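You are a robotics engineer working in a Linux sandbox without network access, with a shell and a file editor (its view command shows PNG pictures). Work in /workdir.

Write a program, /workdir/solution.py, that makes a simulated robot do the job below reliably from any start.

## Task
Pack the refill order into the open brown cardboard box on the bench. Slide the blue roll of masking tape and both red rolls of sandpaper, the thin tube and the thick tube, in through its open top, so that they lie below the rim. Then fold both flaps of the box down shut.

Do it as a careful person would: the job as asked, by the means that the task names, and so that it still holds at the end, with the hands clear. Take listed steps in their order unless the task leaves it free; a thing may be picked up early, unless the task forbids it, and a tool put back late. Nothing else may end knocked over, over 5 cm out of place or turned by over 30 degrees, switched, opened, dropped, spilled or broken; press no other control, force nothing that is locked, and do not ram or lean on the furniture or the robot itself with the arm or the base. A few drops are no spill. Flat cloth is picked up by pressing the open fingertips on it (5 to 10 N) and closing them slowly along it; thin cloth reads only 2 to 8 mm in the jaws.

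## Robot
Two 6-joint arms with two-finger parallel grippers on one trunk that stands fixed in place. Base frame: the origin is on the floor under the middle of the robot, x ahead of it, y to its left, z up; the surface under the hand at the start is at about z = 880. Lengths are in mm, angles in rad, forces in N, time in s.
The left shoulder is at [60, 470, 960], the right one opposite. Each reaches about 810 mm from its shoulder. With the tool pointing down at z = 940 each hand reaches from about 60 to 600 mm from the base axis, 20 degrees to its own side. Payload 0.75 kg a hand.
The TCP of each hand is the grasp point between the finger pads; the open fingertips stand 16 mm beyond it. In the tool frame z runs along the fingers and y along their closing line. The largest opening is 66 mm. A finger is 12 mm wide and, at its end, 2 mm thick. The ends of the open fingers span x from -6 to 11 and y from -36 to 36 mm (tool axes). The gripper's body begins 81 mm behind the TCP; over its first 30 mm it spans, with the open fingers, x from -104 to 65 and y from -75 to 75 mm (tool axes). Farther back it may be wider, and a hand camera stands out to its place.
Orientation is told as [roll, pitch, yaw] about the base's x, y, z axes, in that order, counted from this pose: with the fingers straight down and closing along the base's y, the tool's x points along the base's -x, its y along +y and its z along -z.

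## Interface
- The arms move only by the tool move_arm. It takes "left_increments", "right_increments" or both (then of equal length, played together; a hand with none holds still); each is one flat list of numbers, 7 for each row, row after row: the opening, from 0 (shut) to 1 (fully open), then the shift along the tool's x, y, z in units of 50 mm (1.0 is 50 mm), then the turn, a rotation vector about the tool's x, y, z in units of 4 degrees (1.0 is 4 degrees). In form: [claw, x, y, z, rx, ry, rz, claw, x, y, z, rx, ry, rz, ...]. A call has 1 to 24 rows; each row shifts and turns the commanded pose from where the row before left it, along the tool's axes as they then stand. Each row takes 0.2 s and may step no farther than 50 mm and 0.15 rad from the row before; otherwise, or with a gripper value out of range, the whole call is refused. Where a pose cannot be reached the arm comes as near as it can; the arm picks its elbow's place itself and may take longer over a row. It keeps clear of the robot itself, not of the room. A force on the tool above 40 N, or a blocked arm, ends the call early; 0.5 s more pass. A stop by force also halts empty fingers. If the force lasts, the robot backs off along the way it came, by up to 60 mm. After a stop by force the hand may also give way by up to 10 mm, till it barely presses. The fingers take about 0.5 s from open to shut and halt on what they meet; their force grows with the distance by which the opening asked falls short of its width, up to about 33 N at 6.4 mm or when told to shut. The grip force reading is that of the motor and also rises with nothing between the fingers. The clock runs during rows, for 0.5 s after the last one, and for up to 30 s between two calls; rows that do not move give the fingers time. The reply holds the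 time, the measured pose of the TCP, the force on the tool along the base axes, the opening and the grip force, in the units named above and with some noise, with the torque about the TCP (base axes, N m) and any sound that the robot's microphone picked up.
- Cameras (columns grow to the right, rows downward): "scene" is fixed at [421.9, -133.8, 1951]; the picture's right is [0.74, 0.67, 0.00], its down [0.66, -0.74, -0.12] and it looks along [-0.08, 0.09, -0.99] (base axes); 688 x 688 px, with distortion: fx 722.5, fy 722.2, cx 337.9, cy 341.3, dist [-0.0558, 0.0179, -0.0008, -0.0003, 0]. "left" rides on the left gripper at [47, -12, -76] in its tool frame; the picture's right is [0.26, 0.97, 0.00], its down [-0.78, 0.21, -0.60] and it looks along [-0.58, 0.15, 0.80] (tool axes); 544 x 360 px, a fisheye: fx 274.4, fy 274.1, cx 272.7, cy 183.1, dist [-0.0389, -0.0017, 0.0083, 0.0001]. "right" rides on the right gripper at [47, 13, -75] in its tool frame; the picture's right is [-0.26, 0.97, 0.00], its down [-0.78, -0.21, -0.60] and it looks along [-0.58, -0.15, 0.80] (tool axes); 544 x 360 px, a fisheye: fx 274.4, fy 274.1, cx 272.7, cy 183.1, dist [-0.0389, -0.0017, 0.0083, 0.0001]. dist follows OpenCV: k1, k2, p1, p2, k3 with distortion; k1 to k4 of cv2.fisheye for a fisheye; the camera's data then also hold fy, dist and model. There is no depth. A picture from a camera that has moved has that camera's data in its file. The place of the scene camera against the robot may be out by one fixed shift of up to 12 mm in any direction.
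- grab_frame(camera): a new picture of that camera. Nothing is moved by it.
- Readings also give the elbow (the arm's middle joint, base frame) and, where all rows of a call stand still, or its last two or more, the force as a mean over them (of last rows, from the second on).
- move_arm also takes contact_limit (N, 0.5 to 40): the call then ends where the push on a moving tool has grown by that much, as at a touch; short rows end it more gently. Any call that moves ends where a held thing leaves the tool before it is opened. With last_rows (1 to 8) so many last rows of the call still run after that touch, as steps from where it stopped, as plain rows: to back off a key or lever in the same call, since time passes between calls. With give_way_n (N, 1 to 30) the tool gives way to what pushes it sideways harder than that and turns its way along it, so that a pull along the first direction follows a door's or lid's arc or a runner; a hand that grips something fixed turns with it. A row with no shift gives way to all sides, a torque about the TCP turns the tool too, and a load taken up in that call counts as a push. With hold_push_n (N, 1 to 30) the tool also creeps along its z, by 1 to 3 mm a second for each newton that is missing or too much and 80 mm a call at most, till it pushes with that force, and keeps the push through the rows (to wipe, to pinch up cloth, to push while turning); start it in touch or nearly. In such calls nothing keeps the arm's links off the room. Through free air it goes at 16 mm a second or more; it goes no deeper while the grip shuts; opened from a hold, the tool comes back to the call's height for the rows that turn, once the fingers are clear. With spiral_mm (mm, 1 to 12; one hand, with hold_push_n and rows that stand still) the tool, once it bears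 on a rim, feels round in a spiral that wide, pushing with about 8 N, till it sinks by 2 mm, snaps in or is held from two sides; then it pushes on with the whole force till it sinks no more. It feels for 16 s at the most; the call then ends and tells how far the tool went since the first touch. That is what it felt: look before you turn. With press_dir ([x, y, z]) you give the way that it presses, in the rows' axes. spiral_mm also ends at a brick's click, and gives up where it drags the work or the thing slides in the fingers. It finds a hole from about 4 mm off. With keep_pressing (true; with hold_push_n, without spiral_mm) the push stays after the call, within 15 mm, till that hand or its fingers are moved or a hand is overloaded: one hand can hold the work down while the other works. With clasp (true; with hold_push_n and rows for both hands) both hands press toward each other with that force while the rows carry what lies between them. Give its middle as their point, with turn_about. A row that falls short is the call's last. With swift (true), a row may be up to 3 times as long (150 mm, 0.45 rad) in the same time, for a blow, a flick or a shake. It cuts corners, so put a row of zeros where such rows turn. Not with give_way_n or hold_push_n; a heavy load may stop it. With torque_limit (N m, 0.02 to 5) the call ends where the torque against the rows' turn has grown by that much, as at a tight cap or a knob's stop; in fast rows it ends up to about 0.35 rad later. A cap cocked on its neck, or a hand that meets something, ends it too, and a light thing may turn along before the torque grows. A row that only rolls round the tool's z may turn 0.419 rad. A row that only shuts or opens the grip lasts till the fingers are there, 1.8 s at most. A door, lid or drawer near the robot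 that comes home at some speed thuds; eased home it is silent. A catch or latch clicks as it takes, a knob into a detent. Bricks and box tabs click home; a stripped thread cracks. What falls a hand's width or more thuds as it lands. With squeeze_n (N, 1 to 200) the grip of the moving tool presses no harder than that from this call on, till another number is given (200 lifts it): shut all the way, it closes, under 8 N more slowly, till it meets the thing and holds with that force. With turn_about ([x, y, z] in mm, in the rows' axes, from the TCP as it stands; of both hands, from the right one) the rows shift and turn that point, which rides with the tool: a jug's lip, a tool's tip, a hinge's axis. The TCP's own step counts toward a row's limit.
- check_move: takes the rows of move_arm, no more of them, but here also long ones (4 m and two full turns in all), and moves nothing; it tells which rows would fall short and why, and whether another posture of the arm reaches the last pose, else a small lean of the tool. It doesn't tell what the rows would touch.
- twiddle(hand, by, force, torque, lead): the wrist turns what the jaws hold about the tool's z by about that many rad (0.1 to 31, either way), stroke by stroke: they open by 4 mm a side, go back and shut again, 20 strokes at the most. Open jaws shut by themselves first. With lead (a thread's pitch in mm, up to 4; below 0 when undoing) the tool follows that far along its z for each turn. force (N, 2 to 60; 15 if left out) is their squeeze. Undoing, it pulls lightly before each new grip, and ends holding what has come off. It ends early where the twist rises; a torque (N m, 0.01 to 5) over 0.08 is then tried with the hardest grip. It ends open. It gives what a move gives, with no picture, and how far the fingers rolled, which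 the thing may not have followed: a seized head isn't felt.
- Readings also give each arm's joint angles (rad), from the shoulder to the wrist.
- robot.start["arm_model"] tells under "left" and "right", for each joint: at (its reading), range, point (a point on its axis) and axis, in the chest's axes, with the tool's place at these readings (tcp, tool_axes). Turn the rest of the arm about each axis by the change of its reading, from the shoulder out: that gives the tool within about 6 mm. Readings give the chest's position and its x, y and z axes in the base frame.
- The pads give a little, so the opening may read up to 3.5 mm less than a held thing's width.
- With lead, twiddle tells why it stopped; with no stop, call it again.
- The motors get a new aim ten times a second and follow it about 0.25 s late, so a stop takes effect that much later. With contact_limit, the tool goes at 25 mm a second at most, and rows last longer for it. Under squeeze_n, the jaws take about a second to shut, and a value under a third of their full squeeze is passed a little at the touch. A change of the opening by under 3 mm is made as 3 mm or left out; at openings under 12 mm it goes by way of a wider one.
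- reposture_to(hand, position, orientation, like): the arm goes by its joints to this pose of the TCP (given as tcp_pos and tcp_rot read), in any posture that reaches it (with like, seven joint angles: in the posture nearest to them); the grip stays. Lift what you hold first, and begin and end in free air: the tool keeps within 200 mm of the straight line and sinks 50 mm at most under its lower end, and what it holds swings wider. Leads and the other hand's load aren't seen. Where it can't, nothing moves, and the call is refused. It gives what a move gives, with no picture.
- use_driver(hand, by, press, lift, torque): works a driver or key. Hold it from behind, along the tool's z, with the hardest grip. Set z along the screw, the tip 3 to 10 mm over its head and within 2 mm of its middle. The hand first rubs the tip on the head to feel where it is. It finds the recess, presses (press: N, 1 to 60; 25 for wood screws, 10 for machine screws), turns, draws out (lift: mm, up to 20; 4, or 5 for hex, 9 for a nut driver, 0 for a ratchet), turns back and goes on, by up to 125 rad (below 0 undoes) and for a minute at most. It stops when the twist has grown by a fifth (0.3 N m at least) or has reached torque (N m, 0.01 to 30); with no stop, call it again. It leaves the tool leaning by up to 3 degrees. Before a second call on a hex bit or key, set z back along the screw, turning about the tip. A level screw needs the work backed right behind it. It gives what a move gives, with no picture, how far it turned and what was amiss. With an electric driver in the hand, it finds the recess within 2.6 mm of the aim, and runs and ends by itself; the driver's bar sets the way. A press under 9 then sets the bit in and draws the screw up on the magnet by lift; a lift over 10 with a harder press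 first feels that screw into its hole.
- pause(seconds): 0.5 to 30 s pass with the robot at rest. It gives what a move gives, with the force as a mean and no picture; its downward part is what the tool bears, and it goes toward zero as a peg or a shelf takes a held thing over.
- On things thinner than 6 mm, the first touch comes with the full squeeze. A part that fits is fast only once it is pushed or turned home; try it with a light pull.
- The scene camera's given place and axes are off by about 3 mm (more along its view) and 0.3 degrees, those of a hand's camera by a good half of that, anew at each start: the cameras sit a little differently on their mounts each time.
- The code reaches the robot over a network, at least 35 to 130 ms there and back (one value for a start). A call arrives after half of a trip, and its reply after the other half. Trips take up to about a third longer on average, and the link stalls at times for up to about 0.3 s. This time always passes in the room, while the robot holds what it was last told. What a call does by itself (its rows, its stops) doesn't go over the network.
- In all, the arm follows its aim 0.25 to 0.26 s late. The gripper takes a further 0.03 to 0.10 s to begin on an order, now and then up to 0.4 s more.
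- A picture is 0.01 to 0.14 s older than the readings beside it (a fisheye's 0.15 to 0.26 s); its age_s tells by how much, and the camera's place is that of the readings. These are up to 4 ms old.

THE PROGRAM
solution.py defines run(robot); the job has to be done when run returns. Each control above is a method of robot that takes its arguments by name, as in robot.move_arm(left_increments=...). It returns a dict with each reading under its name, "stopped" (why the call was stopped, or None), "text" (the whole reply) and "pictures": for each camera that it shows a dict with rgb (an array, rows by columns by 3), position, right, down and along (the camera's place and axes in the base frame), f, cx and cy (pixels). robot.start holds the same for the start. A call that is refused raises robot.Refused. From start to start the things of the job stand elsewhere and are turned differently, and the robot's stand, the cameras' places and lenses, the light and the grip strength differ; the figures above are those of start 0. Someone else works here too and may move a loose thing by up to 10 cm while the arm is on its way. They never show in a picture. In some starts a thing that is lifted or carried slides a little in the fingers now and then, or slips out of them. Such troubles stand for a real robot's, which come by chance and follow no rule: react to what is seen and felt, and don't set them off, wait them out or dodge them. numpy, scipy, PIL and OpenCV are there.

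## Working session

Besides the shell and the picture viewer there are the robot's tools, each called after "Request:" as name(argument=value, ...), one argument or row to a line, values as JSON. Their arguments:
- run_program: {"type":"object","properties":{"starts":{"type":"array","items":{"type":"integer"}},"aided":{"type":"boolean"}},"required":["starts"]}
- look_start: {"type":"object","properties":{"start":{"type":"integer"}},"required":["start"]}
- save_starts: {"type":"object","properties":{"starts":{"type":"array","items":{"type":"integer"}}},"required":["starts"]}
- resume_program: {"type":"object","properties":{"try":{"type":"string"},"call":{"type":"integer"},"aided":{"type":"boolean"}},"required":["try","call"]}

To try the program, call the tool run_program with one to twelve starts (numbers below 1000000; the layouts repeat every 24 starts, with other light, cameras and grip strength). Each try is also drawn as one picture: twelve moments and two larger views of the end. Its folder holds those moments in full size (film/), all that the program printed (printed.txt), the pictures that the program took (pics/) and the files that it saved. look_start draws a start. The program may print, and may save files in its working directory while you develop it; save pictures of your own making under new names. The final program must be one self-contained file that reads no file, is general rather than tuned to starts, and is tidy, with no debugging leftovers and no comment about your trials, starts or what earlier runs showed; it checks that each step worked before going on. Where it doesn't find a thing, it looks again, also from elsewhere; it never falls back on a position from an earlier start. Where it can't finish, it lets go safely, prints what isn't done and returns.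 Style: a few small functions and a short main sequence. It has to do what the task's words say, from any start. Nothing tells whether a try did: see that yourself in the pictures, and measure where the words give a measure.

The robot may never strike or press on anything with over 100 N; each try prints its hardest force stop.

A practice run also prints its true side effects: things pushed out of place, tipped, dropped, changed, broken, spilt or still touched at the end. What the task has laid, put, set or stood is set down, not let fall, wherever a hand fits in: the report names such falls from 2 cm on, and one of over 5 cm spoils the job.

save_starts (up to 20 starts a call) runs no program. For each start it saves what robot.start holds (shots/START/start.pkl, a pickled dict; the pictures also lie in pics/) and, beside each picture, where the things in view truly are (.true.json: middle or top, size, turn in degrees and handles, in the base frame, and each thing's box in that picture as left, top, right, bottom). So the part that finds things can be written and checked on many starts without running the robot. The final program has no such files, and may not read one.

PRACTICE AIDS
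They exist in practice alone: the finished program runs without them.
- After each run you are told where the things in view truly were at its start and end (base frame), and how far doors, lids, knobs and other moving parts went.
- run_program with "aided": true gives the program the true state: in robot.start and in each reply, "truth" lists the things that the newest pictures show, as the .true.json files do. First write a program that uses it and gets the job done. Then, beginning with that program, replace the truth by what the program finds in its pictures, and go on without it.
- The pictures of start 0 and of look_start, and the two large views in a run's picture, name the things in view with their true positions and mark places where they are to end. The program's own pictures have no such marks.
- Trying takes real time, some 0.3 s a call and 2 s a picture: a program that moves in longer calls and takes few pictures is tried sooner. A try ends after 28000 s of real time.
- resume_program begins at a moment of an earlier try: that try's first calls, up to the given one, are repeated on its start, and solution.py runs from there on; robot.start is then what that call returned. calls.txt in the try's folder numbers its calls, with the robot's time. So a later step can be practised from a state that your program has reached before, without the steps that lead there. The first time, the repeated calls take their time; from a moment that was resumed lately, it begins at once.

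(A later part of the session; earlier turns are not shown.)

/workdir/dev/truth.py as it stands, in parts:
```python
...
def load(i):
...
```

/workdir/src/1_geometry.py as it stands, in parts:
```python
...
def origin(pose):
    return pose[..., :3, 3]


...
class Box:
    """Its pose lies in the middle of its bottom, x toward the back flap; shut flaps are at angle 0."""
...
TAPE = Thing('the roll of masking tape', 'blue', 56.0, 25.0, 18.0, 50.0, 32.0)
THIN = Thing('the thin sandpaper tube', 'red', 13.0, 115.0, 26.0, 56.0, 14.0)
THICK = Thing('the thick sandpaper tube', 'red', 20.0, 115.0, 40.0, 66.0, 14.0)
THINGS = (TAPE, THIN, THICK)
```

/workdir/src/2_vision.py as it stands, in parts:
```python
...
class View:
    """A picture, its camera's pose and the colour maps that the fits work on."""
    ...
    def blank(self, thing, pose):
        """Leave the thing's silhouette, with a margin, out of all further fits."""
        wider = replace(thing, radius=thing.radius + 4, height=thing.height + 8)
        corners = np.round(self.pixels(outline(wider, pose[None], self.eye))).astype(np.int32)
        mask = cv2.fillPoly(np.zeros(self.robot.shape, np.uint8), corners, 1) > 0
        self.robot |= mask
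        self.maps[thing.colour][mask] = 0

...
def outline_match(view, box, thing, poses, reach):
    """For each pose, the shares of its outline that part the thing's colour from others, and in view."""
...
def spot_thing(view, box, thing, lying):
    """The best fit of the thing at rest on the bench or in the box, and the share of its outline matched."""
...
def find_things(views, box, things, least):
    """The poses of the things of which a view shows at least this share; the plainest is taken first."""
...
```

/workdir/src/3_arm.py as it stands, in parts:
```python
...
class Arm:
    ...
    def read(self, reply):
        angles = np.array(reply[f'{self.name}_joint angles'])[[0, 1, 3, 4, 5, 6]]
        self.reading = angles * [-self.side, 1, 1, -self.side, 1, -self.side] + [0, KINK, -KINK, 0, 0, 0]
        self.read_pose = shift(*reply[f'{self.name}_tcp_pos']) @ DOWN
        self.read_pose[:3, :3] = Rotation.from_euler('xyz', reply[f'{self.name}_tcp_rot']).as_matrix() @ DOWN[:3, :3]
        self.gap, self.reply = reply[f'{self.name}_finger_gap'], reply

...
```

```bash
cd /workdir && cat src/3_arm.py src/4_plan.py
```

```text
# ------------------------------------------------------------------ the arms

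UPPER_ARM, FOREARM, HAND, KINK = 305.85, 300.0, 199.8, 0.196
MAX_GAP, FINGERTIP = 66.0, 16.0
DOWN = turn(Y, np.pi)
JOINT_LOW = np.array([-1.7, -1.5, 0.37, -2.95, 0.3, -2.95])
JOINT_HIGH = np.array([1.7, 1.35, 2.6, 2.95, 2.0, 2.95])
JOINT_PLAY = np.array([0.003, 0.003, 0.005, 0.012, 0.009, 0.015])
LIFT = np.array([0, -1.0, 0, 0, 0, 0])
PARK = np.array([0, -0.2, 1.45, 0, 1.85, 0])


def tool_axes(azimuth, tilt, roll=0.0):
    """Fingers that point down, leaned by the tilt toward the azimuth and rolled about themselves."""
    return turn(Z, azimuth) @ turn(Y, -tilt) @ DOWN @ turn(Z, roll)


def chain(shoulder, joints):
    """The poses of the forearm, at the elbow, and of the tool."""
    q = np.moveaxis(joints, -1, 0)
    forearm = shoulder @ turn(Z, q[0]) @ turn(Y, q[1]) @ shift(z=UPPER_ARM) @ turn(Y, q[2])
    return forearm, forearm @ shift(z=FOREARM) @ turn(Z, q[3]) @ turn(Y, q[4]) @ turn(Z, q[5]) @ shift(z=HAND)


def solve(shoulder, tool):
    """The joints for a tool pose; the elbow's bend is negative where it is out of reach."""
    x, y, z = np.moveaxis(origin(tool @ shift(z=-HAND)) - origin(shoulder), -1, 0)
    cosine = (x * x + y * y + z * z - UPPER_ARM ** 2 - FOREARM ** 2) / (2 * UPPER_ARM * FOREARM)
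    bend = np.arccos(np.clip(cosine, -1, 1))
    waist = np.arctan2(y, x)
    pitch = np.arctan2(np.hypot(x, y), z) - np.arctan2(FOREARM * np.sin(bend), UPPER_ARM + FOREARM * np.cos(bend))
    wrist = turn(Y, -pitch - bend) @ turn(Z, -waist) @ tool
    return np.stack([waist, pitch, bend - 3 * np.maximum(cosine - 1, 0), np.arctan2(wrist[..., 1, 2], wrist[..., 0, 2]),
                     np.arccos(np.clip(wrist[..., 2, 2], -1, 1)), np.arctan2(wrist[..., 2, 1], -wrist[..., 2, 0])], -1)


def strain(joints):
    """How far the joints are beyond their comfortable range, in which the wrist is never straight."""
    return np.sum(np.maximum(JOINT_LOW - joints, 0) + np.maximum(joints - JOINT_HIGH, 0), -1)


def finger_balls(gap):
    slices = [(14, 5, 0, 3), (2, 8, 0, 8), (-10, 13, 0, 14), (-24, 19, 1, 20), (-38, 25, 3, 25), (-50, 28, 4, 27),
              (-65, 20, 5, 27)]
    return np.array([[2 + u * (half - 0.4 * (outer - inner)), v * (gap + inner + outer) / 2, z, (outer - inner) / 2]
                     for z, half, inner, outer in slices for u in (-1, 1) for v in (-1, 1)])


def body_balls(side):
    rail = [[u * x, y, -88, 13] for y, x in [(-65, 13), (-45, 16), (-24, 20), (0, 22), (24, 20), (45, 16), (65, 13)]
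            for u in (-1, 1)]
    mount = [[x, y, z, 13] for x, z in [(-100, -122), (-93, -104), (-70, -126), (-68, -112)] for y in (-12, 12)]
    camera = [[55, -12 * side, -82, 13], [40, 0, -88, 10], [-45, 0, -124, 15]]
    return np.array(rail + mount + camera + [[0, 0, z, 36] for z in (-120, -145, -170, -200)], float)


def moved(pose, balls):
    """Spheres, as rows of x, y, z and radius, carried to one pose or to many."""
    centres = carry(pose, balls[:, :3])
    return np.concatenate([centres, np.broadcast_to(balls[:, 3:], centres.shape[:-1] + (1,))], -1)


class Arm:
    """Moves one arm by its joints, making up for their lag and for the errors of their readings."""
    FIRST_DOUBT = np.diag(np.concatenate([np.radians([1.2, 0.8, 1.2, 3, 2.5, 3]), [8, 8, 2]]) ** 2)

    def __init__(self, robot, name):
        self.robot, self.name, self.side = robot, name, 1 if name == 'left' else -1
        self.shoulder = shift(60, 470 * self.side, 960)
        self.errors = np.zeros(9)
        self.doubt = self.FIRST_DOUBT
        self.lags = np.radians([[0.4, 1.8, 0.6, 0.5, -0.2, 0.4], [-0.4, 0.0, -0.8, -0.5, 0.8, -0.4]])
        self.opening, self.load, self.grasp = MAX_GAP, None, None
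        self.read(robot.start)
        self.anchor()

    def anchor(self):
        """Command the arm to where it stands, so that its command is known."""
        position, orientation, angles = (self.reply[f'{self.name}_{key}'] for key in ('tcp_pos', 'tcp_rot', 'joint angles'))
        self.command = solve(self.shoulder, self.read_pose)
        self.read(self.robot.reposture_to(hand=self.name, position=position, orientation=orientation, like=angles))

    def read(self, reply):
        angles = np.array(reply[f'{self.name}_joint angles'])[[0, 1, 3, 4, 5, 6]]
        self.reading = angles * [-self.side, 1, 1, -self.side, 1, -self.side] + [0, KINK, -KINK, 0, 0, 0]
        self.read_pose = shift(*reply[f'{self.name}_tcp_pos']) @ DOWN
        self.read_pose[:3, :3] = Rotation.from_euler('xyz', reply[f'{self.name}_tcp_rot']).as_matrix() @ DOWN[:3, :3]
        self.gap, self.reply = reply[f'{self.name}_finger_gap'], reply

    @property
    def joints(self):
        return self.reading + self.errors[:6]

    def correction(self, errors):
        """What turns a pose as the arm reads it now into the true one, given these errors."""
        true = chain(shift(*np.moveaxis(errors[..., 6:], -1, 0)) @ self.shoulder, self.reading + errors[..., :6])[1]
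        return true @ inverse(chain(self.shoulder, self.reading)[1])

    @property
    def pose(self):
        return self.correction(self.errors) @ self.read_pose

    @property
    def load_pose(self):
        return self.pose @ inverse(self.grasp)

    def chain(self, joints):
        return chain(shift(*self.errors[6:]) @ self.shoulder, joints)

    def solve(self, tool):
        return solve(shift(*self.errors[6:]) @ self.shoulder, tool)

    def balls(self, joints, gap):
        """The spheres of the fingers, and those of the rest of the hand and the forearm."""
        forearm, tool = self.chain(joints)
        link = np.array([[0, 0, z, 40] for z in np.linspace(60, FOREARM - 30, 6)])
        return moved(tool, finger_balls(gap)), np.concatenate([moved(tool, body_balls(self.side)), moved(forearm, link)], -2)

    def send(self, path, **options):
        """Command these joints, one set a row; returns why the rows were stopped, if they were."""
        poses = chain(self.shoulder, np.vstack([self.command, path]))[1]
        steps = np.round(step_between(poses[:-1], poses[1:]) / np.repeat([50, np.radians(4)], 3), 8)
        rows = np.column_stack([np.full(len(steps), self.opening / MAX_GAP), steps])
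        self.read(self.robot.move_arm(**{f'{self.name}_increments': rows.ravel().tolist()}, **options))
        self.command = path[-1]
        reason = self.reply['stopped']
        if reason:
            self.anchor()
        if self.load and not self.load.fills(self.gap):
            lost, self.load = self.load, None
            raise Setback(f'{lost.name} slipped out of the fingers')
        return reason

    def play(self, path):
        """Send a path of any length. Friction alone can stop the arm, so it goes on unless it is stuck."""
        stops = []
        while len(path):
            rows, path = path[:24], path[24:]
            if self.send(rows):
                stops.append(origin(self.pose))
                if len(stops) > 8 or np.sum(length(np.array(stops) - stops[-1]) < 4) > 2:
                    raise Setback(f'the {self.name} arm is held back')
                rest = np.vstack([rows[np.argmin(length(rows - self.command)):], path])
                path = np.vstack([self.between(self.command, rest[0], 8.0), rest[1:]])

    def between(self, start, end, pace, ease=True):
        """The joints for rows that step no farther than the pace, less at the ends and with a straight elbow."""
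        def part(count):
            share = np.linspace(0, 1, count + 1)[:, None]
            return start + (end - start) * (share - ease * np.sin(2 * np.pi * share) / 10)
        poses = chain(self.shoulder, part(40))[1]
        steps = step_between(poses[:-1], poses[1:])
        pace = min(pace, 45 * max(min(start[2], end[2]), JOINT_LOW[2]))
        rate = max(length(steps[:, :3]).max() / pace, length(steps[:, 3:]).max() / min(0.14, pace / 200))
        return part(int(40 * rate + 0.99))[1:]

    def go(self, goals, pace=40.0):
        """Go through these joints; each joint's command leads by the lag it last had on that way."""
        path, here, lag, ways = self.command[None], self.reading, self.reading - self.command, {}
        for goal in np.atleast_2d(goals) - self.errors[:6]:
            start, here = here, np.where(np.abs(goal - here) > JOINT_PLAY, goal, here)
            for joint in np.flatnonzero(here != start):
                ways[joint] = int(here[joint] > start[joint])
                lag[joint] = self.lags[ways[joint], joint]
            path = np.vstack([path, self.between(path[-1], start - lag, 45.0, ease=False),
                              self.between(start - lag, here - lag, pace)])
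        self.play(path[1:])
        for joint, way in ways.items():
            self.lags[way, joint] += np.clip(self.reading[joint] - self.command[joint] - lag[joint], -0.012, 0.012)

    def descend(self, joints, lifts):
        """Come down to the joints by the shoulder, in stages that set the other joints right."""
        for goal in joints + np.outer(lifts, LIFT):
            for allowed in (0, 5, 9):
                if self.height_over(goal) > allowed:
                    self.go(goal, pace=14)
            if self.height_over(goal) > 10:
                raise Setback(f'something is in the way of the {self.name} hand')

    def height_over(self, joints):
        return (self.pose - self.chain(joints)[1])[Z, 3]

    def relax(self):
        """Stop pressing on whatever the hand has touched."""
        self.play(self.between(self.command, self.reading - self.lags.mean(0), 45.0, ease=False))

    def grip(self, opening, **options):
        self.opening = opening
        self.send(self.command[None], **options)

    def look(self):
        self.read(self.robot.pause(seconds=0.5))
        return View(self.robot.grab_frame(camera=self.name)['pictures'][self.name], self.correction(self.errors))

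    def forget(self):
        """Let the errors fade a little, since they change with posture and load."""
        self.errors, self.doubt = 0.9 * self.errors, 0.81 * self.doubt + 0.19 * self.FIRST_DOUBT

    def calibrate(self, view, box):
        """Update the errors from a view of the box and set the view right; returns the share of edges matched.

        An empty hand also searches more widely, in case an earlier view has misled it.
        """
        tool = self.pose
        slopes = step_between(tool, self.correction(self.errors + 1e-4 * np.eye(9)) @ self.read_pose).T / 1e-4
        fits = []
        for wide in [False] * 4 + [True] * (0 if self.load else 2):
            doubt = self.doubt + wide * self.FIRST_DOUBT
            spread = slopes @ doubt @ slopes.T + np.diag(np.repeat([1.5, 0.006], 3) ** 2)
            step, information, share = fit_box(view, box, box.edges(), lambda s: tool @ inverse(tool @ nudge(s)), spread)
            fits.append((share - 0.1 * wide, share, doubt, spread, step, information))
        _, share, doubt, spread, step, information = max(fits, key=lambda fit: fit[0])
        if share > FAIR_SHARE:
            gain = doubt @ slopes.T @ inverse(spread)
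            self.errors = self.errors + gain @ step
            self.doubt = doubt - gain @ (spread - inverse(inverse(spread) + information)) @ gain.T
        view.pose = tool @ nudge(step) @ inverse(tool) @ view.pose
        return share
# ------------------------------------------------------------------ planning

STANDOFFS = (110.0, 55.0)
PLAY = 12.0
BRUSH = 8.0
RELEASE_HEIGHT = 5.0
TIP_HEIGHT = 3.0
FOLD_RADIUS = 68.0
SPARE_BEND = np.array([0, 0, 0.1, 0, 0, 0])


def hazard(clearance):
    """Near 0 for a wide clearance, 1 at a touch."""
    return np.exp(np.minimum(-clearance / 7, 2)) + np.maximum(-clearance - 14, 0)


@dataclass
class Scene:
    """What is known to be on the bench: the box, the clutter and the poses of the things not held."""
    box: Box
    clutter: Clutter
    places: dict

    def clearance(self, balls):
        """The least distance of the spheres from anything but the bench; packed things may be brushed."""
        points = balls[..., :3]
        distances = [self.box.distance(points), self.clutter.distance(points)]
        distances += [thing.distance(pose, points) + BRUSH * self.is_packed(thing) for thing, pose in self.places.items()]
        return np.min(np.minimum.reduce(distances) - balls[..., 3], -1)

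    def is_packed(self, thing):
        if thing not in self.places:
            return False
        pose = inverse(self.box.pose) @ self.places[thing]
        x, y, z = origin(pose)
        return abs(x) < HALF_X and abs(y) < HALF_Y and z + thing.extent(pose, np.eye(3)[Z]) < RIM

    def places_with(self, box):
        """The things' poses once the box, with what is packed, has gone over to the pose of this one."""
        motion = box.pose @ inverse(self.box.pose)
        return {thing: motion @ pose if self.is_packed(thing) else pose for thing, pose in self.places.items()}

    def without(self, thing):
        return replace(self, places={other: pose for other, pose in self.places.items() if other is not thing})

    def clearances(self, arm, joints, gap, load=None, grasp=None):
        """Those of the fingers, of the rest of the arm and of the load, along the first axis."""
        fingers, body = arm.balls(joints, gap)
        found = [self.clearance(fingers), np.minimum(self.clearance(body), np.min(body[..., Z] - body[..., 3], -1) - BENCH)]
        if load:
            found.append(self.clearance(moved(arm.chain(joints)[1] @ inverse(grasp), load.balls())))
        return np.array(found)

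    def risk(self, *posture):
        return hazard(self.clearances(*posture)).sum(0)


def grasp_pose(thing, tilt, along):
    """The tool in the thing's axes: on a ring's wall from above, or across a tube, off its middle."""
    tip = FINGERTIP * np.cos(tilt) + 7 * np.abs(np.sin(tilt))
    if thing.is_ring:
        wall = shift(thing.radius - thing.width / 2, 0, tip + TIP_HEIGHT - thing.height / 2)
        return wall @ tool_axes(np.copysign(np.pi / 2, along), tilt)
    return shift(-np.maximum(tip + TIP_HEIGHT - thing.radius, 4), 0, along) @ turn(Y, np.pi / 2 - tilt)


def dip(tool, gap, floor):
    """How far the fingertips reach below a floor."""
    tips = np.array([[x, y * (gap / 2 + 2), FINGERTIP] for x in (-6, 9) for y in (-1, 1)])
    return np.maximum(floor - carry(tool, tips)[..., Z].min(-1), 0)


def pick_options(scene, arm, thing, grasps, spins=24):
    """The poses that look like the thing's own, and what each of the grasps costs with each of them."""
    place = scene.places[thing]
    sweep = 0.5 if is_lying(place) and not thing.is_ring else np.pi
    sources = place @ turn(Z, np.linspace(-sweep, sweep, spins, endpoint=False))[:, None] @ turn(X, [0, np.pi])
    sources = sources.reshape(-1, 4, 4)
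    tools = sources @ grasps[..., None, :, :]
    approach = np.array([arm.solve(tools @ shift(z=-back)) for back in (0, 25, *STANDOFFS)])
    costs = 5 + 30 * (strain(approach).max(0) + np.maximum(tools[..., Z, Z], 0))
    able = costs < 8
    approach, grasps = approach[:, able], np.broadcast_to(grasps[..., None, :, :], tools.shape)[able]
    lifted = approach[0] + LIFT * np.array([0.07, 0.16, 0.25])[:, None, None]
    risks = np.vstack([scene.risk(arm, approach, thing.opening),
                       scene.without(thing).risk(arm, lifted, thing.width, thing, grasps)])
    costs[able] += risks.max(0) + 0.2 * risks.mean(0) + 0.1 * dip(tools[able], thing.opening, BENCH + 2) - 5
    return sources, costs


class Transfer:
    """An arm's ways to bring a thing into the box.

    A way has six numbers: x, y, yaw and roll of the thing on the box's floor, and the grasp's tilt and place.
    """
    LIMITS = np.array([70, 95, 4.0, 0.6, 0.9, 42])
    SPREAD = np.array([8, 8, 0.25, 0.15, 0.12, 12])

    def __init__(self, scene, arm, thing):
        self.scene, self.arm, self.thing = scene.without(thing), arm, thing
        self.pick_costs = np.zeros((11, 4))
        if arm.load is not thing:
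            tilt, along = np.mgrid[-1:1:11j, -1:1:4j] * self.LIMITS[4:, None, None]
            self.pick_costs = np.minimum(pick_options(scene, arm, thing, grasp_pose(thing, tilt, along))[1].min(-1), 5)
            self.pick_costs += 0.08 * tilt ** 2 + 0.05 * (along / 42) ** 2 * (not thing.is_ring)

    def poses(self, ways):
        """The thing's pose when it and the fingertips are just above the floor, and the grasp."""
        x, y, yaw, roll, tilt, along = np.moveaxis(ways, -1, 0)
        lying = not self.thing.is_ring
        flat = self.scene.box.pose @ self.thing.resting(x, y, yaw, lying, WALL) @ turn(Z, roll * lying)
        grasp = self.arm.grasp if self.arm.load is self.thing else grasp_pose(self.thing, tilt, along)
        return shift(z=RELEASE_HEIGHT + dip(flat @ grasp, self.thing.width + PLAY, BENCH + WALL)) @ flat, grasp

    def rough_cost(self, ways):
        target, grasp = self.poses(ways)
        cells = (ways[:, 4:] / self.LIMITS[4:] + 1) / 2 * (np.array(self.pick_costs.shape) - 1)
        return 30 * strain(self.arm.solve(target @ grasp)) + ndimage.map_coordinates(self.pick_costs, cells.T, order=1)

    def cost(self, ways):
        target, grasp = self.poses(ways)
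        joints, gap = self.arm.solve(target @ grasp), self.thing.width + PLAY
        risks = self.scene.risk(self.arm, joints + LIFT * np.array([0, 0.06, 0.13, 0.22])[:, None, None], gap, self.thing, grasp)
        fall = target[..., Z, 3] - self.thing.extent(target, np.eye(3)[Z]) - BENCH - WALL - RELEASE_HEIGHT
        return self.rough_cost(ways) + risks.max(0) + 0.2 * risks.mean(0) + 0.005 * fall ** 2

    def crowding(self, ways, earlier, earlier_ways):
        """The risk that the thing or the fingers meet the thing of an earlier transfer."""
        target, grasp = self.poses(ways)
        balls = np.concatenate([moved(target, self.thing.balls()),
                                moved(target @ grasp, finger_balls(self.thing.width + PLAY))], -2)
        gaps = earlier.thing.distance(earlier.poses(earlier_ways)[0], balls[..., :3]) - balls[..., 3]
        return hazard(gaps.min(-1) + BRUSH)

    def fair_ways(self, count):
        ways = RNG.uniform(-self.LIMITS, self.LIMITS, (40000, 6))
        ways = ways[np.argsort(np.maximum(self.rough_cost(ways), 1), kind='stable')[:3000]]
        return ways[np.argsort(self.cost(ways))[:count]]


def layout_cost(transfers, ways):
    """The cost of doing the transfers in turn, given an array of ways for each."""
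    alone = sum(transfer.cost(way.reshape(-1, 6)).reshape(way.shape[:-1]) for transfer, way in zip(transfers, ways))
    return alone + sum(transfers[j].crowding(ways[j], transfers[i], ways[i]) for i, j in combinations(range(len(ways)), 2))


def plan_layout(transfers, known, fresh):
    """A way for each transfer, such that all leave room for each other; tried from the known and from fresh ways."""
    starts = [[known[t.thing] for t in transfers]] if all(t.thing in known for t in transfers) else []
    if fresh or not starts:
        fair = [transfer.fair_ways(60) for transfer in transfers]
        costs = layout_cost(transfers, [ways[index] for ways, index in zip(fair, np.ix_(*[range(60)] * len(fair)))])
        for _ in range(max(fresh, 1)):
            choice = np.unravel_index(np.argmin(costs), costs.shape)
            starts.append([ways[index] for ways, index in zip(fair, choice)])
            costs = costs + sum(np.ix_(*[0.5 * (length(ways[:, :2] - way[:2]) < 25) for ways, way in zip(fair, starts[-1])]))

    def cost(parameters):
        return layout_cost(transfers, np.split(parameters, len(transfers), 1))

    spread, limits = np.tile([Transfer.SPREAD, Transfer.LIMITS], len(transfers))
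    tries = [minimise(cost, np.concatenate(start), spread, (-limits, limits), 30) for start in starts]
    _, best = minimise(cost, min(tries, key=lambda result: result[0])[1], spread / 3, (-limits, limits))
    return {transfer.thing: way for transfer, way in zip(transfers, np.split(best, len(transfers)))}


def fold_pose(box, flap, ways, angle, share=0.0):
    """The tool with its tips at the flap's outer face, with the flap at the angle, or a share of the entry off it.

    A way has six numbers: the place along the hinge, the entry's distance from the flap, and the tool's
    azimuth, roll and first and last tilt.
    """
    along, entry, azimuth, roll, first, last = np.moveaxis(ways, -1, 0)
    tip = origin(box.pose @ hinge(flap, angle) @ shift(FOLD_RADIUS, along, 1.5 + share * entry))
    tilt = last + (first - last) * angle / max(box.flaps[flap], np.pi / 2)
    return shift(*np.moveaxis(tip, -1, 0)) @ tool_axes(azimuth, tilt, roll) @ shift(z=-FINGERTIP)


def plan_fold(scene, arm, flap):
    """The cost of the best way for the arm to fold the flap shut, and that way."""
    box = scene.box

    def cost(ways):
        entry = arm.solve(fold_pose(box, flap, ways, box.flaps[flap], 1.0))
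        risks = list(scene.risk(arm, entry + LIFT * np.array([0, 0.05, 0.1])[:, None, None], 0))
        strains = [strain(entry)]
        for angle in np.linspace(box.flaps[flap], 0, 6):
            joints = arm.solve(fold_pose(box, flap, ways, angle))
            fingers, body = replace(scene, box=box.with_flap(flap, angle)).clearances(arm, joints, 0)
            risks.append(hazard(body - 10) - np.minimum(fingers, 0) * (0.01 if angle else 0.1))
            strains.append(strain(joints - SPARE_BEND))
        awkward = hazard(HALF_Y - 15 - np.abs(ways[:, 0])) + 0.03 * np.sum(ways[:, 3:] ** 2, 1) + ways[:, 1] / 400
        return np.max(risks, 0) + np.mean(risks, 0) + 30 * np.max(strains, 0) + awkward

    bounds = [-100, 30, -np.pi, -1.6, 0, 0], [100, 70, np.pi, 1.6, 1.5, 1.0]
    ways = RNG.uniform(*bounds, (3000, 6))
    tries = [minimise(cost, way, [15, 8, 0.2, 0.3, 0.15, 0.15], bounds, 25, 40) for way in ways[np.argsort(cost(ways))[:3]]]
    return min(tries, key=lambda result: result[0])


def plan_path(scene, arm, goal):
    """Joints to go through: up by the shoulder as far as it takes, across, and down to the goal."""
    lifts = np.array(np.meshgrid(*[[0, 0.08, 0.16, 0.26, 0.4, 0.55]] * 2)).reshape(2, -1, 1)
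    up, over = arm.joints + LIFT * lifts[0], goal + LIFT * lifts[1]
    crossing = up + (over - up) * np.linspace(0, 1, 25)[:, None, None]
    clearance = np.minimum(scene.clearances(arm, crossing, arm.gap, arm.load, arm.grasp).min(0),
                           arm.chain(crossing)[1][..., Z, 3] - FINGERTIP - BENCH - THICK.height).min(0)
    best = np.argmin(np.exp(-clearance / 15) + 0.15 * lifts.sum((0, 2)) + strain(up) + strain(over))
    return np.array([up[best], over[best], goal])


def viewpoint(scene, arm, target, swing, roll):
    """Joints from which the hand's camera looks at the target as steeply as it can, from above the flaps."""
    x, y, _ = target - origin(arm.shoulder)
    tilt, back = np.mgrid[0.35:1.0:14j, 240:340:6j].reshape(2, -1)
    tools = shift(*target) @ tool_axes(np.arctan2(y, x) - swing * arm.side, tilt, -roll * arm.side) @ shift(50, 0, -back)
    joints = arm.solve(tools)
    clearance = np.minimum(scene.clearances(arm, joints, arm.gap, arm.load, arm.grasp).min(0),
                           tools[:, Z, 3] - FINGERTIP - BENCH - RIM - FLAP)
    return joints[np.argmin(30 * strain(joints - SPARE_BEND) + hazard(clearance - 25) + tilt + back / 400)]
```

```bash
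cd /workdir && cat src/5_job.py
```

```text
# ------------------------------------------------------------------ the job

ATTEMPTS = 6
SHUT = np.radians(4)
FLAPS = {FRONT: 'the front flap', BACK: 'the back flap'}


class Job:
    """The robot, what it knows of the bench, and its actions."""

    def __init__(self, robot):
        self.robot = robot
        self.arms = [Arm(robot, 'left'), Arm(robot, 'right')]
        self.scene, self.target, self.ways, self.sources, self.folding = None, None, {}, {}, False

    def travel(self, arm, joints):
        arm.go(plan_path(self.scene, arm, joints) if self.scene else joints)

    def park(self, arm):
        if np.abs(arm.joints - PARK).max() > 0.1:
            self.travel(arm, PARK)

    def scene_view(self):
        view = View(self.robot.grab_frame(camera='scene')['pictures']['scene'])
        for arm in self.arms:
            if arm.load:
                view.blank(arm.load, arm.load_pose)
        return view

    def hand_view(self, arm):
        """A view from the hand, which also tells how its load now sits in the fingers."""
        view = arm.look()
        if arm.load:
            held = refit_thing(view, self.scene.box, arm.load, arm.load_pose, arm.pose, [8, 1.5, 7, 0.07, 0.15, 0.04])
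            if held is not None:
                arm.grasp = inverse(held) @ arm.pose
            view.blank(arm.load, arm.load_pose)
        return view

    def look_at(self, arm, target, swing=0.0):
        self.travel(arm, viewpoint(self.scene, arm, target, swing, 2 * swing))
        return self.hand_view(arm)

    def locate_box(self):
        """Look for the box where it was, then all over the scene picture, then from the hands."""
        view = self.scene_view()
        box, share = track_box(view, self.scene.box) if self.scene else (None, 0)
        if share < FAIR_SHARE + 0.1:
            box, share = max((box, share), find_box(view), key=lambda fit: fit[1])
        for arm in self.arms:
            if share < FAIR_SHARE:
                self.travel(arm, PARK - [arm.side, 0, 0, 0, 0, 0])
                glimpse, _ = find_box(arm.look())
                self.park(arm)
                view = self.scene_view()
                box, share = track_box(view, glimpse)
        if share < FAIR_SHARE:
            raise Setback('the box is not in sight')
        return box, view

    def locate_things(self, views):
        """Look for the things in the scene picture, then in the hands' views, then all over the bench."""
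        def missing():
            return [thing for thing in THINGS if thing not in places and not self.holder(thing)]

        box, places = self.scene.box, {}
        places |= find_things(views[:1], box, missing(), 0.55)
        for view, (thing, pose) in product(views, places.items()):
            view.blank(thing, pose)
        places |= find_things(views, box, missing(), 0.25)
        for arm in self.arms:
            for x, y in ((450, 300), (650, 250), (500, 550)):
                if missing():
                    view = self.look_at(arm, np.array([x, y * arm.side, BENCH]))
                    for thing, pose in places.items():
                        view.blank(thing, pose)
                    places |= find_things([view], box, missing(), 0.4)
            self.park(arm)
        self.scene.places = places

    def survey(self):
        """Find the box, its flaps and the things, and let each arm measure its errors on the box."""
        for arm in self.arms:
            self.park(arm)
        box, *views = self.locate_box()
        robot_balls = np.vstack([balls for arm in self.arms for balls in arm.balls(arm.joints, MAX_GAP)])
        places = self.scene.places_with(box) if self.scene else {}
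        self.scene = Scene(box, Clutter(views[0], robot_balls), places)
        for arm in self.arms:
            arm.forget()
            for swing in (0.6, -0.6):
                view = self.look_at(arm, origin(box.pose) + [0, 0, 70], swing)
                if arm.calibrate(view, box) > FAIR_SHARE:
                    views.append(view)
            self.park(arm)
        self.scene.box = fit_flaps(views, box)
        if not self.folding:
            self.locate_things(views)

    def check_box(self):
        box, _ = track_box(self.scene_view(), self.scene.box)
        if length(box.edges() - self.scene.box.edges()).max() > 6:
            raise Setback('the box has moved')

    def holder(self, thing):
        return next((arm for arm in self.arms if arm.load is thing), None)

    def arm_for(self, thing):
        return self.holder(thing) or min(self.arms, key=lambda arm: length(origin(self.scene.places[thing] - arm.shoulder)))

    def plan(self, thing, fresh=0):
        """Choose the thing's place in the box, with room left for those still to come; returns its grasp."""
        rest = [other for other in self.unpacked() if other in self.scene.places]
        transfers = [Transfer(self.scene, self.arm_for(other), other) for other in dict.fromkeys([thing] + rest)]
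        self.ways |= plan_layout(transfers, self.ways, fresh)
        self.target, grasp = transfers[0].poses(self.ways[thing])
        return grasp

    def line_up(self, arm, thing):
        """Plan the grasp and come up to it, looking on the way; false if the thing turns out to be elsewhere."""
        arm.grasp = self.plan(thing, fresh=5)
        sources, costs = pick_options(self.scene, arm, thing, arm.grasp, 72)
        source = sources[np.argmin(costs)]
        arm.grip(thing.opening)
        self.travel(arm, arm.solve(source @ arm.grasp @ shift(z=-STANDOFFS[0])))
        for back in (*STANDOFFS[1:], 0):
            spread = [9, 9, 5, 0, 0, 0.12 * is_lying(source)]
            seen = refit_thing(arm.look(), self.scene.box, thing, source, shift(*origin(source)), spread)
            if seen is None:
                raise Setback(f'{thing.name} is no longer where it was')
            self.scene.places[thing], source, surprise = seen, seen, length(origin(seen - source))
            if surprise > 20:
                return False
            arm.go(arm.solve(source @ arm.grasp @ shift(z=-back)) + 0.03 * LIFT, pace=20)
        return True

    def pick(self, arm, thing):
        if not any(self.line_up(arm, thing) for _ in range(3)):
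            raise Setback(f'{thing.name} does not stay in its place')
        arm.descend(arm.solve(self.scene.places[thing] @ arm.grasp), (0.015, 0.005, 0.0))
        arm.relax()
        arm.grip(0, squeeze_n=thing.squeeze)
        if not thing.fills(arm.gap):
            arm.grip(thing.opening)
            raise Setback(f'the fingers missed {thing.name}')
        arm.load, self.sources[thing] = thing, self.scene.places.pop(thing)
        arm.go(arm.joints + 0.1 * LIFT, pace=15)

    def set_down(self, arm, target):
        thing, joints = arm.load, arm.solve(target @ arm.grasp)
        self.travel(arm, joints + 0.24 * LIFT)
        arm.descend(joints, (0.18, 0.11, 0.05, 0.015, 0.0))
        arm.relax()
        self.scene.places[thing], arm.load = arm.load_pose, None
        arm.grip(thing.width + PLAY)
        arm.go(arm.joints + 0.22 * LIFT, pace=20)

    def pack(self, thing):
        if not self.holder(thing) and thing not in self.scene.places:
            raise Setback(f'{thing.name} is not in sight')
        arm = self.arm_for(thing)
        if arm.load:
            self.plan(thing, fresh=5)
        else:
            self.pick(arm, thing)
        self.travel(arm, arm.solve(self.target @ arm.grasp) + 0.32 * LIFT)
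        arm.calibrate(self.hand_view(arm), self.scene.box)
        self.plan(thing)
        self.check_box()
        self.set_down(arm, self.target)

    def fold(self, flap):
        box, self.folding = self.scene.box, True
        (_, way), arm = min(((plan_fold(self.scene, arm, flap), arm) for arm in self.arms), key=lambda plan: plan[0][0])
        arm.grip(0)
        entry = arm.solve(fold_pose(box, flap, way, box.flaps[flap], 1.0))
        self.travel(arm, entry + 0.16 * LIFT)
        self.check_box()
        arm.descend(entry, (0.08, 0.0))
        arm.go(arm.solve(fold_pose(box, flap, way, np.linspace(max(box.flaps[flap], 0.2), 0.2, 20))))
        for angle in (0.0, -0.05, -0.09, -0.13):
            joints = arm.solve(fold_pose(box, flap, way, angle))
            arm.go(joints, pace=1.5)
            if angle and arm.height_over(joints) > 4:
                break
        self.scene.box = box.with_flap(flap, 0.0)
        arm.go(arm.joints + 0.12 * LIFT, pace=15)

    def unpacked(self):
        """The things not yet in the box, a held one first."""
        things = [thing for thing in THINGS if not (self.scene and self.scene.is_packed(thing))]
        return sorted(things, key=lambda thing: not self.holder(thing))

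    def open_flaps(self):
        return [flap for flap in FLAPS if not self.scene or self.scene.box.flaps[flap] > SHUT]

    def next_steps(self):
        return [(self.pack, thing) for thing in self.unpacked()] or [(self.fold, flap) for flap in self.open_flaps()]

    def clear_hand(self, arm):
        if arm.load:
            self.set_down(arm, shift(z=RELEASE_HEIGHT) @ self.sources[arm.load])
        self.park(arm)

    def attempt(self, action, *arguments):
        """Whether the action went through."""
        try:
            action(*arguments)
        except (Setback, self.robot.Refused) as setback:
            print(f'Setback: {setback}.')
            return False
        return True


def run(robot):
    job, tried = Job(robot), Counter()
    for _ in range(ATTEMPTS * (len(THINGS) + len(FLAPS))):
        if job.attempt(job.survey):
            steps = [step for step in job.next_steps() if tried[step] < ATTEMPTS]
            if not steps:
                break
            tried[steps[0]] += 1
            job.attempt(*steps[0])
    for arm in job.arms:
        job.attempt(job.clear_hand, arm)
    undone = [f'{thing.name} is not in the box' for thing in job.unpacked()]
    undone += [f'{FLAPS[flap]} is not shut' for flap in job.open_flaps()]
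    print(f"Not done: {'; '.join(undone)}." if undone else 'Done: all three things are in the box and both flaps are shut.')
```

```bash
cd /workdir && cat dev/debug.py dev/mk.sh dev/t24.py dev/t28.py dev/sub.py dev/truth.py dev/sum.py; ls runs | tail -30
```

```text
# ---- development hooks
import pickle, time, traceback, os
np.set_printoptions(suppress=True, linewidth=220, precision=1)
LOG = open('log.txt', 'w'); DUMP = []; STATE = {'n': 0, 'truth': {}, 'time': 0, 'job': None}
def log(*a): print('%6.1f' % STATE['time'], *a, file=LOG, flush=True)
def say(p): return None if p is None else f'{origin(p)} axis {np.round(p[:3, 2] * 100)}'
class Spy:
    def __init__(s, r): s.r = r; s.start = r.start; s.Refused = r.Refused
    def __getattr__(s, name):
        def call(**k):
            r = getattr(s.r, name)(**k)
            STATE['time'] = r.get('time', STATE['time'])
            extra = [l for l in r['text'].split('\n') if l and not l.startswith(('left', 'right', 'chest', 'time', 'stops so'))]
            if name != 'grab_frame' and extra: log('  text', name, ' | '.join(extra)[:110])
            if name == 'grab_frame':
                STATE['n'] += 1
                for t in r.get('truth') or []:
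                    n = t['name']
                    if n == 'sanding sleeve': n = ['thin', 'thick'][int(t['size'][0]) // 33]
                    if n in ('thin', 'thick', 'masking tape', 'packing box') or 'flap' in n:
                        v = t['now'] if 'flap' in n else (t['centre'], t['yaw'], t['tilt'])
                        if STATE['truth'].get(n) != v: log('  TRUE', n, v)
                        STATE['truth'][n] = v
            return r
        return call
def wrap(owner, name, after):
    f = owner[name] if isinstance(owner, dict) else getattr(owner, name)
    def g(*a, **k):
        t0 = time.process_time(); r = f(*a, **k); after(r, time.process_time() - t0, *a, **k); return r
    owner.__setitem__(name, g) if isinstance(owner, dict) else setattr(owner, name, g)
def before(owner, name):
    f = getattr(owner, name)
    def g(s, *a, **k):
        log('==', name, *[getattr(x, 'name', x if np.ndim(x) == 0 else '') for x in a]); STATE['job'] = s; return f(s, *a, **k)
    setattr(owner, name, g)
for n in ('survey', 'pack', 'line_up', 'set_down', 'fold'): before(Job, n)
def new_view(r, dt, v, *a):
    v.n = STATE['n']; v.canvas = np.ascontiguousarray(v.picture['rgb'][..., ::-1]).copy(); os.makedirs('o', exist_ok=True); save(v)
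def save(v): cv2.imwrite(f'o/{v.n:02d}.jpg', v.canvas)
def draw_box(v, box):
    for p in v.pixels(seen_edge_points(v, box, box.edges())[0]):
        if np.abs(p).max() < 2000: cv2.circle(v.canvas, (int(round(p[0])), int(round(p[1]))), 1, (0, 255, 0), -1)
    save(v)
def draw_thing(v, thing, pose, colour=(0, 255, 255)):
    if pose is not None: cv2.polylines(v.canvas, np.round(v.pixels(outline(thing, pose[None], v.eye))).astype(np.int32), True, colour)
    save(v)
wrap(View, '__init__', new_view)
def went(r, dt, a, goals, pace=0):
    q = np.atleast_2d(goals)[-1]
    log('  go', a.name[0], origin(a.pose).round(), 'err', origin(a.pose) - origin(a.chain(q)[1]), 'dq', np.degrees(a.joints - q), 'lag', np.degrees(a.reading - a.command), 'F', a.reply[a.name + '_ft_force'], 'gap', a.gap, 'el %.2f' % a.joints[2])
wrap(Arm, 'go', went)
wrap(Arm, 'grip', lambda r, dt, a, o, **k: log('  grip', a.name[0], o, a.gap, a.reply[a.name + '_grip_force']))
def calibrated(r, dt, a, v, box):
    log('  cal', a.name[0], f'pic {v.n} share {r:.2f}', np.degrees(a.errors[:6]), a.errors[6:], 'left over', origin(v.pose) - origin(a.correction(a.errors) @ shift(*v.picture['position']))); draw_box(v, box)
wrap(Arm, 'calibrate', calibrated)
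G = globals()
def boxed(r, dt, v, *a): log('  box', f'pic {v.n}', origin(r[0].pose), '%.1f' % np.degrees(np.arctan2(*r[0].pose[1::-1, 0])), np.degrees(r[0].flaps), '%.2f %.1fs' % (r[1], dt)); draw_box(v, r[0])
wrap(G, 'find_box', boxed); wrap(G, 'track_box', boxed)
def flapped(r, dt, views, box):
    if len(views) > 1: log('  flaps', np.degrees(box.flaps), '->', np.degrees(r.flaps), len(views), '%.1fs' % dt); DUMP.append(('flaps', [(v.picture, v.pose) for v in views], box.pose, box.flaps, dict(STATE['truth'])))
wrap(G, 'fit_flaps', flapped)
def fitted(r, dt, v, box, thing, *a): STATE.setdefault('fits', []).append((v.n, thing.name[4:9], round(float(r[1]), 2)))
wrap(G, 'spot_thing', fitted)
_om = outline_match
def outline_match(view, box, thing, poses, reach):
    r = _om(view, box, thing, poses, reach)
    if len(poses) == 1: STATE['fit'] = (poses[0], r[0][0], r[1][0])
    return r
def refitted(r, dt, v, box, thing, pose, frame, spread):
    f = STATE['fit']; s = step_between(frame, f[0] @ inverse(pose) @ frame)
    log('  refit', f'pic {v.n}', thing.name[4:9], say(f[0]), 'by', s[:3], np.degrees(s[3:]), 'matched %.2f of %.2f' % f[1:], 'OK' if r is not None else 'NONE')
    draw_thing(v, thing, pose, (255, 0, 255)); draw_thing(v, thing, f[0]); DUMP.append(('refit', v.picture, v.pose, box.pose, box.flaps, THINGS.index(thing), pose, frame, spread)); STATE['fits'] = []
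wrap(G, 'refit_thing', refitted)
def found(r, dt, views, box, things, least):
    best = {}
    for n, t, m in STATE.get('fits', []): best[t, n] = max(m, best.get((t, n), 0))
    for t in things[:]:
        if STATE.get('depth', 0) == 0: log('  found', t.name[4:9], say(r.get(t)), [best.get((t.name[4:9], v.n)) for v in views], '%.1fs' % dt)
    for v in views:
        for t, p in r.items(): draw_thing(v, t, p)
_ft = find_things
def find_things(*a):
    STATE['depth'] = STATE.get('depth', 0) + 1; t0 = time.process_time()
    try: r = _ft(*a)
    finally: STATE['depth'] -= 1
    found(r, time.process_time() - t0, *a); return r
def planned(r, dt, transfers, known, fresh):
    tr = transfers[0]; sc, a, th = tr.scene, tr.arm, tr.thing; w = r[th]; target, g = tr.poses(w); q = a.solve(target @ g)
    c = np.min([replace(sc, places={}).clearances(a, q + LIFT * l, th.width + PLAY, th, g) for l in np.linspace(0, .25, 12)], 0)
    c2 = replace(sc, box=Box(shift(z=-500), (0., 0.))).clearances(a, q, th.width + PLAY, th, g).min()
    log('  plan', th.name[4:9], a.name[0], '%.2f' % layout_cost(transfers, [r[t.thing][None] for t in transfers])[0], 'at', w[:2], np.degrees(w[2:5]), w[5].round(), 'walls', c.round(), 'things %.0f' % c2, 'strain %.2f' % strain(q), 'pickcost %.2f' % tr.rough_cost(w[None])[0], '%.1fs' % dt)
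wrap(G, 'plan_layout', planned)
wrap(G, 'plan_fold', lambda r, dt, sc, a, f: log('  foldplan', a.name[0], '%.2f' % r[0], r[1][:2], np.degrees(r[1][2:])))
_run, _print = run, print
def print(*a, **k):
    _print(*a, **k)
    if 'file' not in k: log('PRINT', *a)
def run(robot):
    try: _run(Spy(robot))
    except Exception: log(traceback.format_exc()); raise
    finally: log('cpu', time.process_time()); pickle.dump(DUMP, open('dump.pkl', 'wb'))
#!/bin/bash
cd /workdir
python - "$1" <<'PY'
import sys,glob
s='\n\n'.join(open(f).read().rstrip('\n')+'\n' for f in sorted(glob.glob('src/*.py')))
if sys.argv[1]=='debug': s+=open('dev/debug.py').read()
open('solution.py','w').write(s); compile(s,'solution.py','exec')
PY
import sys,pickle,glob,time,json,os
exec(''.join(open(f).read()+'\n' for f in sorted(glob.glob('/workdir/src/*.py'))))
np.set_printoptions(suppress=True,precision=1,linewidth=200)
def mount(side):
    r,a=np.array([0.26*side,0.97,0]),np.array([-0.58,0.15*side,0.8]); r/=length(r); a-=r*(a@r); a/=length(a)
    m=shift(47,-12.5*side,-75.5); m[:3,:3]=np.array([r,np.cross(a,r),a]).T; return m
def fake_arm(pic):
    v=View(pic); best=None
    for side in (1,-1):
        tool=v.pose@inverse(mount(side)); sh=shift(60,470*side,960); q=solve(sh,tool)
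        c=strain(q)+abs(q[5])*.01
        if best is None or c<best[0]: best=(c,side,tool,sh,q)
    a=Arm.__new__(Arm); _,a.side,a.read_pose,a.shoulder,a.reading=best; a.errors=np.zeros(9); a.doubt=Arm.FIRST_DOUBT; a.load=None
    return a,v
def cases(runs,surveys):
    for run in runs:
        D=[d for d in pickle.load(open(run+'/dump.pkl','rb')) if d[0]=='flaps']
        for k in surveys:
            _,vs,bp,fl,truth=D[k]
            if len(vs)<5: continue
            for n,(pic,vp) in enumerate(vs[1:]): yield f'{run[5:]} s{k} v{n}',pic,vp,Box(bp,fl),1 if n<2 else -1
def arm_of(pic,side):
    v=View(pic); a=Arm.__new__(Arm); a.side=side; a.read_pose=v.pose@inverse(mount(side)); a.shoulder=shift(60,470*side,960)
    a.reading=solve(a.shoulder,a.read_pose); a.errors=np.zeros(9); a.doubt=Arm.FIRST_DOUBT; a.load=None
    return a,v
if __name__=='__main__':
    if os.environ.get('PATCH'): exec(open(os.environ['PATCH']).read())
    R=np.random.default_rng(int(os.environ.get('SEED',1))); bad=[]; n=0; t0=time.time()
    for name,pic,vp,box,side in cases(sys.argv[1:],eval(os.environ.get('SURVEYS','[0]'))):
        a,v=arm_of(pic,side); ang=R.uniform(0,7); off=shift(14*np.cos(ang),14*np.sin(ang))
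        share=a.calibrate(v,replace(box,pose=off@box.pose)); s=step_between(off@vp,v.pose); n+=1
        if length(s[:3])>8 or length(s[3:])>.03: bad.append(f'{name} share {share:.2f} off {length(s[:3]):.0f} mm {np.degrees(length(s[3:])):.1f} deg')
    print(len(bad),'of',n,'%.2fs each'%((time.time()-t0)/n),*bad[:12],sep='\n  ' if bad else ' ')
exec(open('dev/t24.py').read().split("if __name__")[0]); exec(open('dev/truth.py').read())
np.set_printoptions(precision=0)
out=[]; ims=[]
for i in range(80):
    s,t=load(i); v=View(s['pictures']['scene'])
    grid=np.moveaxis(np.mgrid[200:450:4,-400:400:8,BENCH:BENCH+1][...,0],0,-1)
    wood=(sample(v.less_wood(v.yellow),v.pixels(grid))>-0.14)&(sample(v.maps["red"],v.pixels(grid))<0.3)
    prof=wood.mean(1); edge=grid[np.argmax(np.cumsum((prof-.5)[::-1])[::-1]),0,0]
    out.append(edge-t['box'][0])
    if i in (1,5,9,15,17): print(i,t['box'],prof[::2]*100)
print(np.array(out))
def sub(p, old, new):
    s=open(p).read(); assert s.count(old)==1,(p,old,s.count(old)); open(p,'w').write(s.replace(old,new))
def cut(p, a, b, new):
    s=open(p).read(); i=s.index(a); j=s.index(b,i) if b else len(s); open(p,'w').write(s[:i]+new+s[j:])
g='src/1_geometry.py'; v='src/2_vision.py'; a='src/3_arm.py'; p='src/4_plan.py'; j='src/5_job.py'; d='dev/debug.py'
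import json
def load(i):
    s=pickle.load(open(f'/workdir/shots/{i}/start.pkl','rb')); th={}
    for c in ['scene','left','right']:
        for t in json.load(open(f'/workdir/shots/{i}/pics/000_{c}.true.json'))['things']:
            n=t['name']
            if n=='sanding sleeve': n=['thin','thick'][int(t['size'][0])//33]
            th.setdefault(n,t)
    f=th['packing box front flap']['pivot']
    th['box']=np.array([f[0]+101,f[1],880.])
    return s,th
import sys,re
for d in sys.argv[1:]:
    L=open(d+'/log.txt').read().split('\n')
    ev=[l[:6].strip()+' '+l[13:].replace('Setback: ','')[:60] for l in L if 'PRINT' in l]
    box=[re.search(r'\[(.*?)\], (\S+),',l) for l in L if 'TRUE packing box (' in l]
    fl=[l[26:].replace(' flap','') for l in L if 'TRUE packing box' in l and 'flap' in l]
    last={}
    for l in L:
        m=re.search(r'TRUE (thin|thick|masking tape) \(\[(.*?)\], \S+ (\d+)',l)
        if m: last[m[1][:5]]=m[2].replace('.0','')+' t'+m[3]
    print(d[5:],'thuds',sum('thud' in l for l in L),'stops',sum('text' in l and 'stopped' in l for l in L),'box',[b[1].replace('.0','')[:-5]+' '+b[2] for b in box],fl[2:])
    print('    ',last,ev)
010_start6
011_start2
012_start10
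012_start11
012_start2
012_start7
012_start8
012_start9
013_start10
013_start12
013_start13
013_start14
013_start15
013_start16
013_start17
014_start1
014_start18
014_start19
014_start20
014_start21
014_start22
014_start23
015_start24
015_start25
015_start26
015_start31
015_start36
015_start38
015_start43
015_start46
```

```bash
cd /workdir && cat > dev/t30.py <<'EOF'
exec(open('dev/t24.py').read().split("if __name__")[0])
if os.environ.get('PATCH'): exec(open(os.environ['PATCH']).read())
out=[]
NAMES={TAPE:'masking tape',THIN:'thin',THICK:'thick'}
for run in sys.argv[2:]:
    D=[d for d in pickle.load(open(run+'/dump.pkl','rb')) if d[0]=='flaps']
    for k in (0,2):
        if k>=len(D): continue
        _,vs,bp,fl,truth=D[k]; box=Box(bp,fl)
        views=[]
        for pic,vp in vs:
            v=View(pic); v.pose=vp; views.append(v)
        off=origin(bp)[:2]-np.array(truth['packing box'][0][:2]) if 'packing box' in truth else 0
        for rnd in (0,1):
          for n,v in enumerate(views):
            for th in THINGS:
                for lying in (False,True):
                    pose,m=spot_thing(v,box,th,lying)
                    if pose is None: continue
                    m,vis=outline_match(v,box,th,pose[None],2.0)
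                    out.append(dict(run=run[5:],k=k,rnd=rnd,view=n,thing=NAMES[th],lying=lying,pos=origin(pose),m=m[0],vis=vis[0],truth={a:truth.get(a) for a in NAMES.values()},box=origin(bp)))
          if rnd==0:
            pl=find_things(views[:1],box,list(THINGS),0.55)
            for v in views:
                for t,p in pl.items(): v.blank(t,p)
            pl|=find_things(views,box,[t for t in THINGS if t not in pl],0.25)
pickle.dump(out,open(sys.argv[1],'wb'))
EOF
export OMP_NUM_THREADS=1
(time python dev/t30.py /tmp/a.pkl runs/012_* runs/013_start1[2-7] ) > /tmp/a.log 2>&1 &
(time python dev/t30.py /tmp/b.pkl runs/014_* runs/015_* ) > /tmp/b.log 2>&1 ; wait; cat /tmp/a.log /tmp/b.log
grep -h "refit" runs/01[2-5]*/log.txt | sed -E 's/.*pic [0-9]+ (.{5}).*matched (\S+) of (\S+) (\S+)/\1 \2 \3 \4/' | awk '{m=$(NF-2);v=$(NF-1); printf "%.2f %s\n", (v>0?m/v:0), $0}' | sort -n | head -50
```

```text
real	7m11.472s
user	6m57.223s
sys	0m7.857s

real	8m51.470s
user	8m36.395s
sys	0m9.283s
0.07 thin  0.03 0.44 NONE
0.09 roll  0.09 0.95 NONE
0.22 thick 0.13 0.59 NONE
0.30 thick 0.19 0.64 NONE
0.35 thick 0.23 0.66 NONE
0.38 thick 0.38 1.00 NONE
0.39 thick 0.26 0.66 NONE
0.40 thick 0.27 0.68 NONE
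0.43 thin  0.25 0.58 NONE
0.44 thick 0.34 0.77 NONE
0.45 thick 0.24 0.53 NONE
0.45 thick 0.44 0.98 NONE
0.48 thick 0.41 0.85 OK
0.50 thick 0.25 0.50 NONE
0.52 thick 0.33 0.63 OK
0.52 thick 0.33 0.64 OK
0.53 thick 0.34 0.64 OK
0.53 thick 0.36 0.68 OK
0.54 thick 0.26 0.48 OK
0.54 thick 0.33 0.61 OK
0.55 thick 0.33 0.60 OK
0.55 thick 0.34 0.62 OK
0.56 thick 0.31 0.55 OK
0.57 thin  0.31 0.54 OK
0.58 thick 0.44 0.76 OK
0.58 thick 0.52 0.90 OK
0.59 thick 0.23 0.39 OK
0.59 thin  0.41 0.70 OK
0.60 thick 0.39 0.65 OK
0.60 thick 0.46 0.77 OK
0.62 thick 0.41 0.66 OK
0.62 thick 0.48 0.78 OK
0.62 thick 0.60 0.97 OK
0.62 thick 0.62 1.00 OK
0.63 thick 0.42 0.67 OK
0.63 thick 0.48 0.76 OK
0.63 thick 0.52 0.83 OK
0.63 thick 0.58 0.92 OK
0.63 thick 0.60 0.95 OK
0.63 thick 0.63 1.00 OK
0.64 thick 0.51 0.80 OK
0.65 thick 0.31 0.48 OK
0.65 thick 0.63 0.97 OK
0.66 thick 0.54 0.82 OK
0.67 thick 0.32 0.48 OK
0.67 thick 0.44 0.66 OK
0.67 thick 0.51 0.76 OK
0.67 thick 0.60 0.89 OK
0.68 thick 0.56 0.82 OK
0.68 thick 0.57 0.84 OK
```

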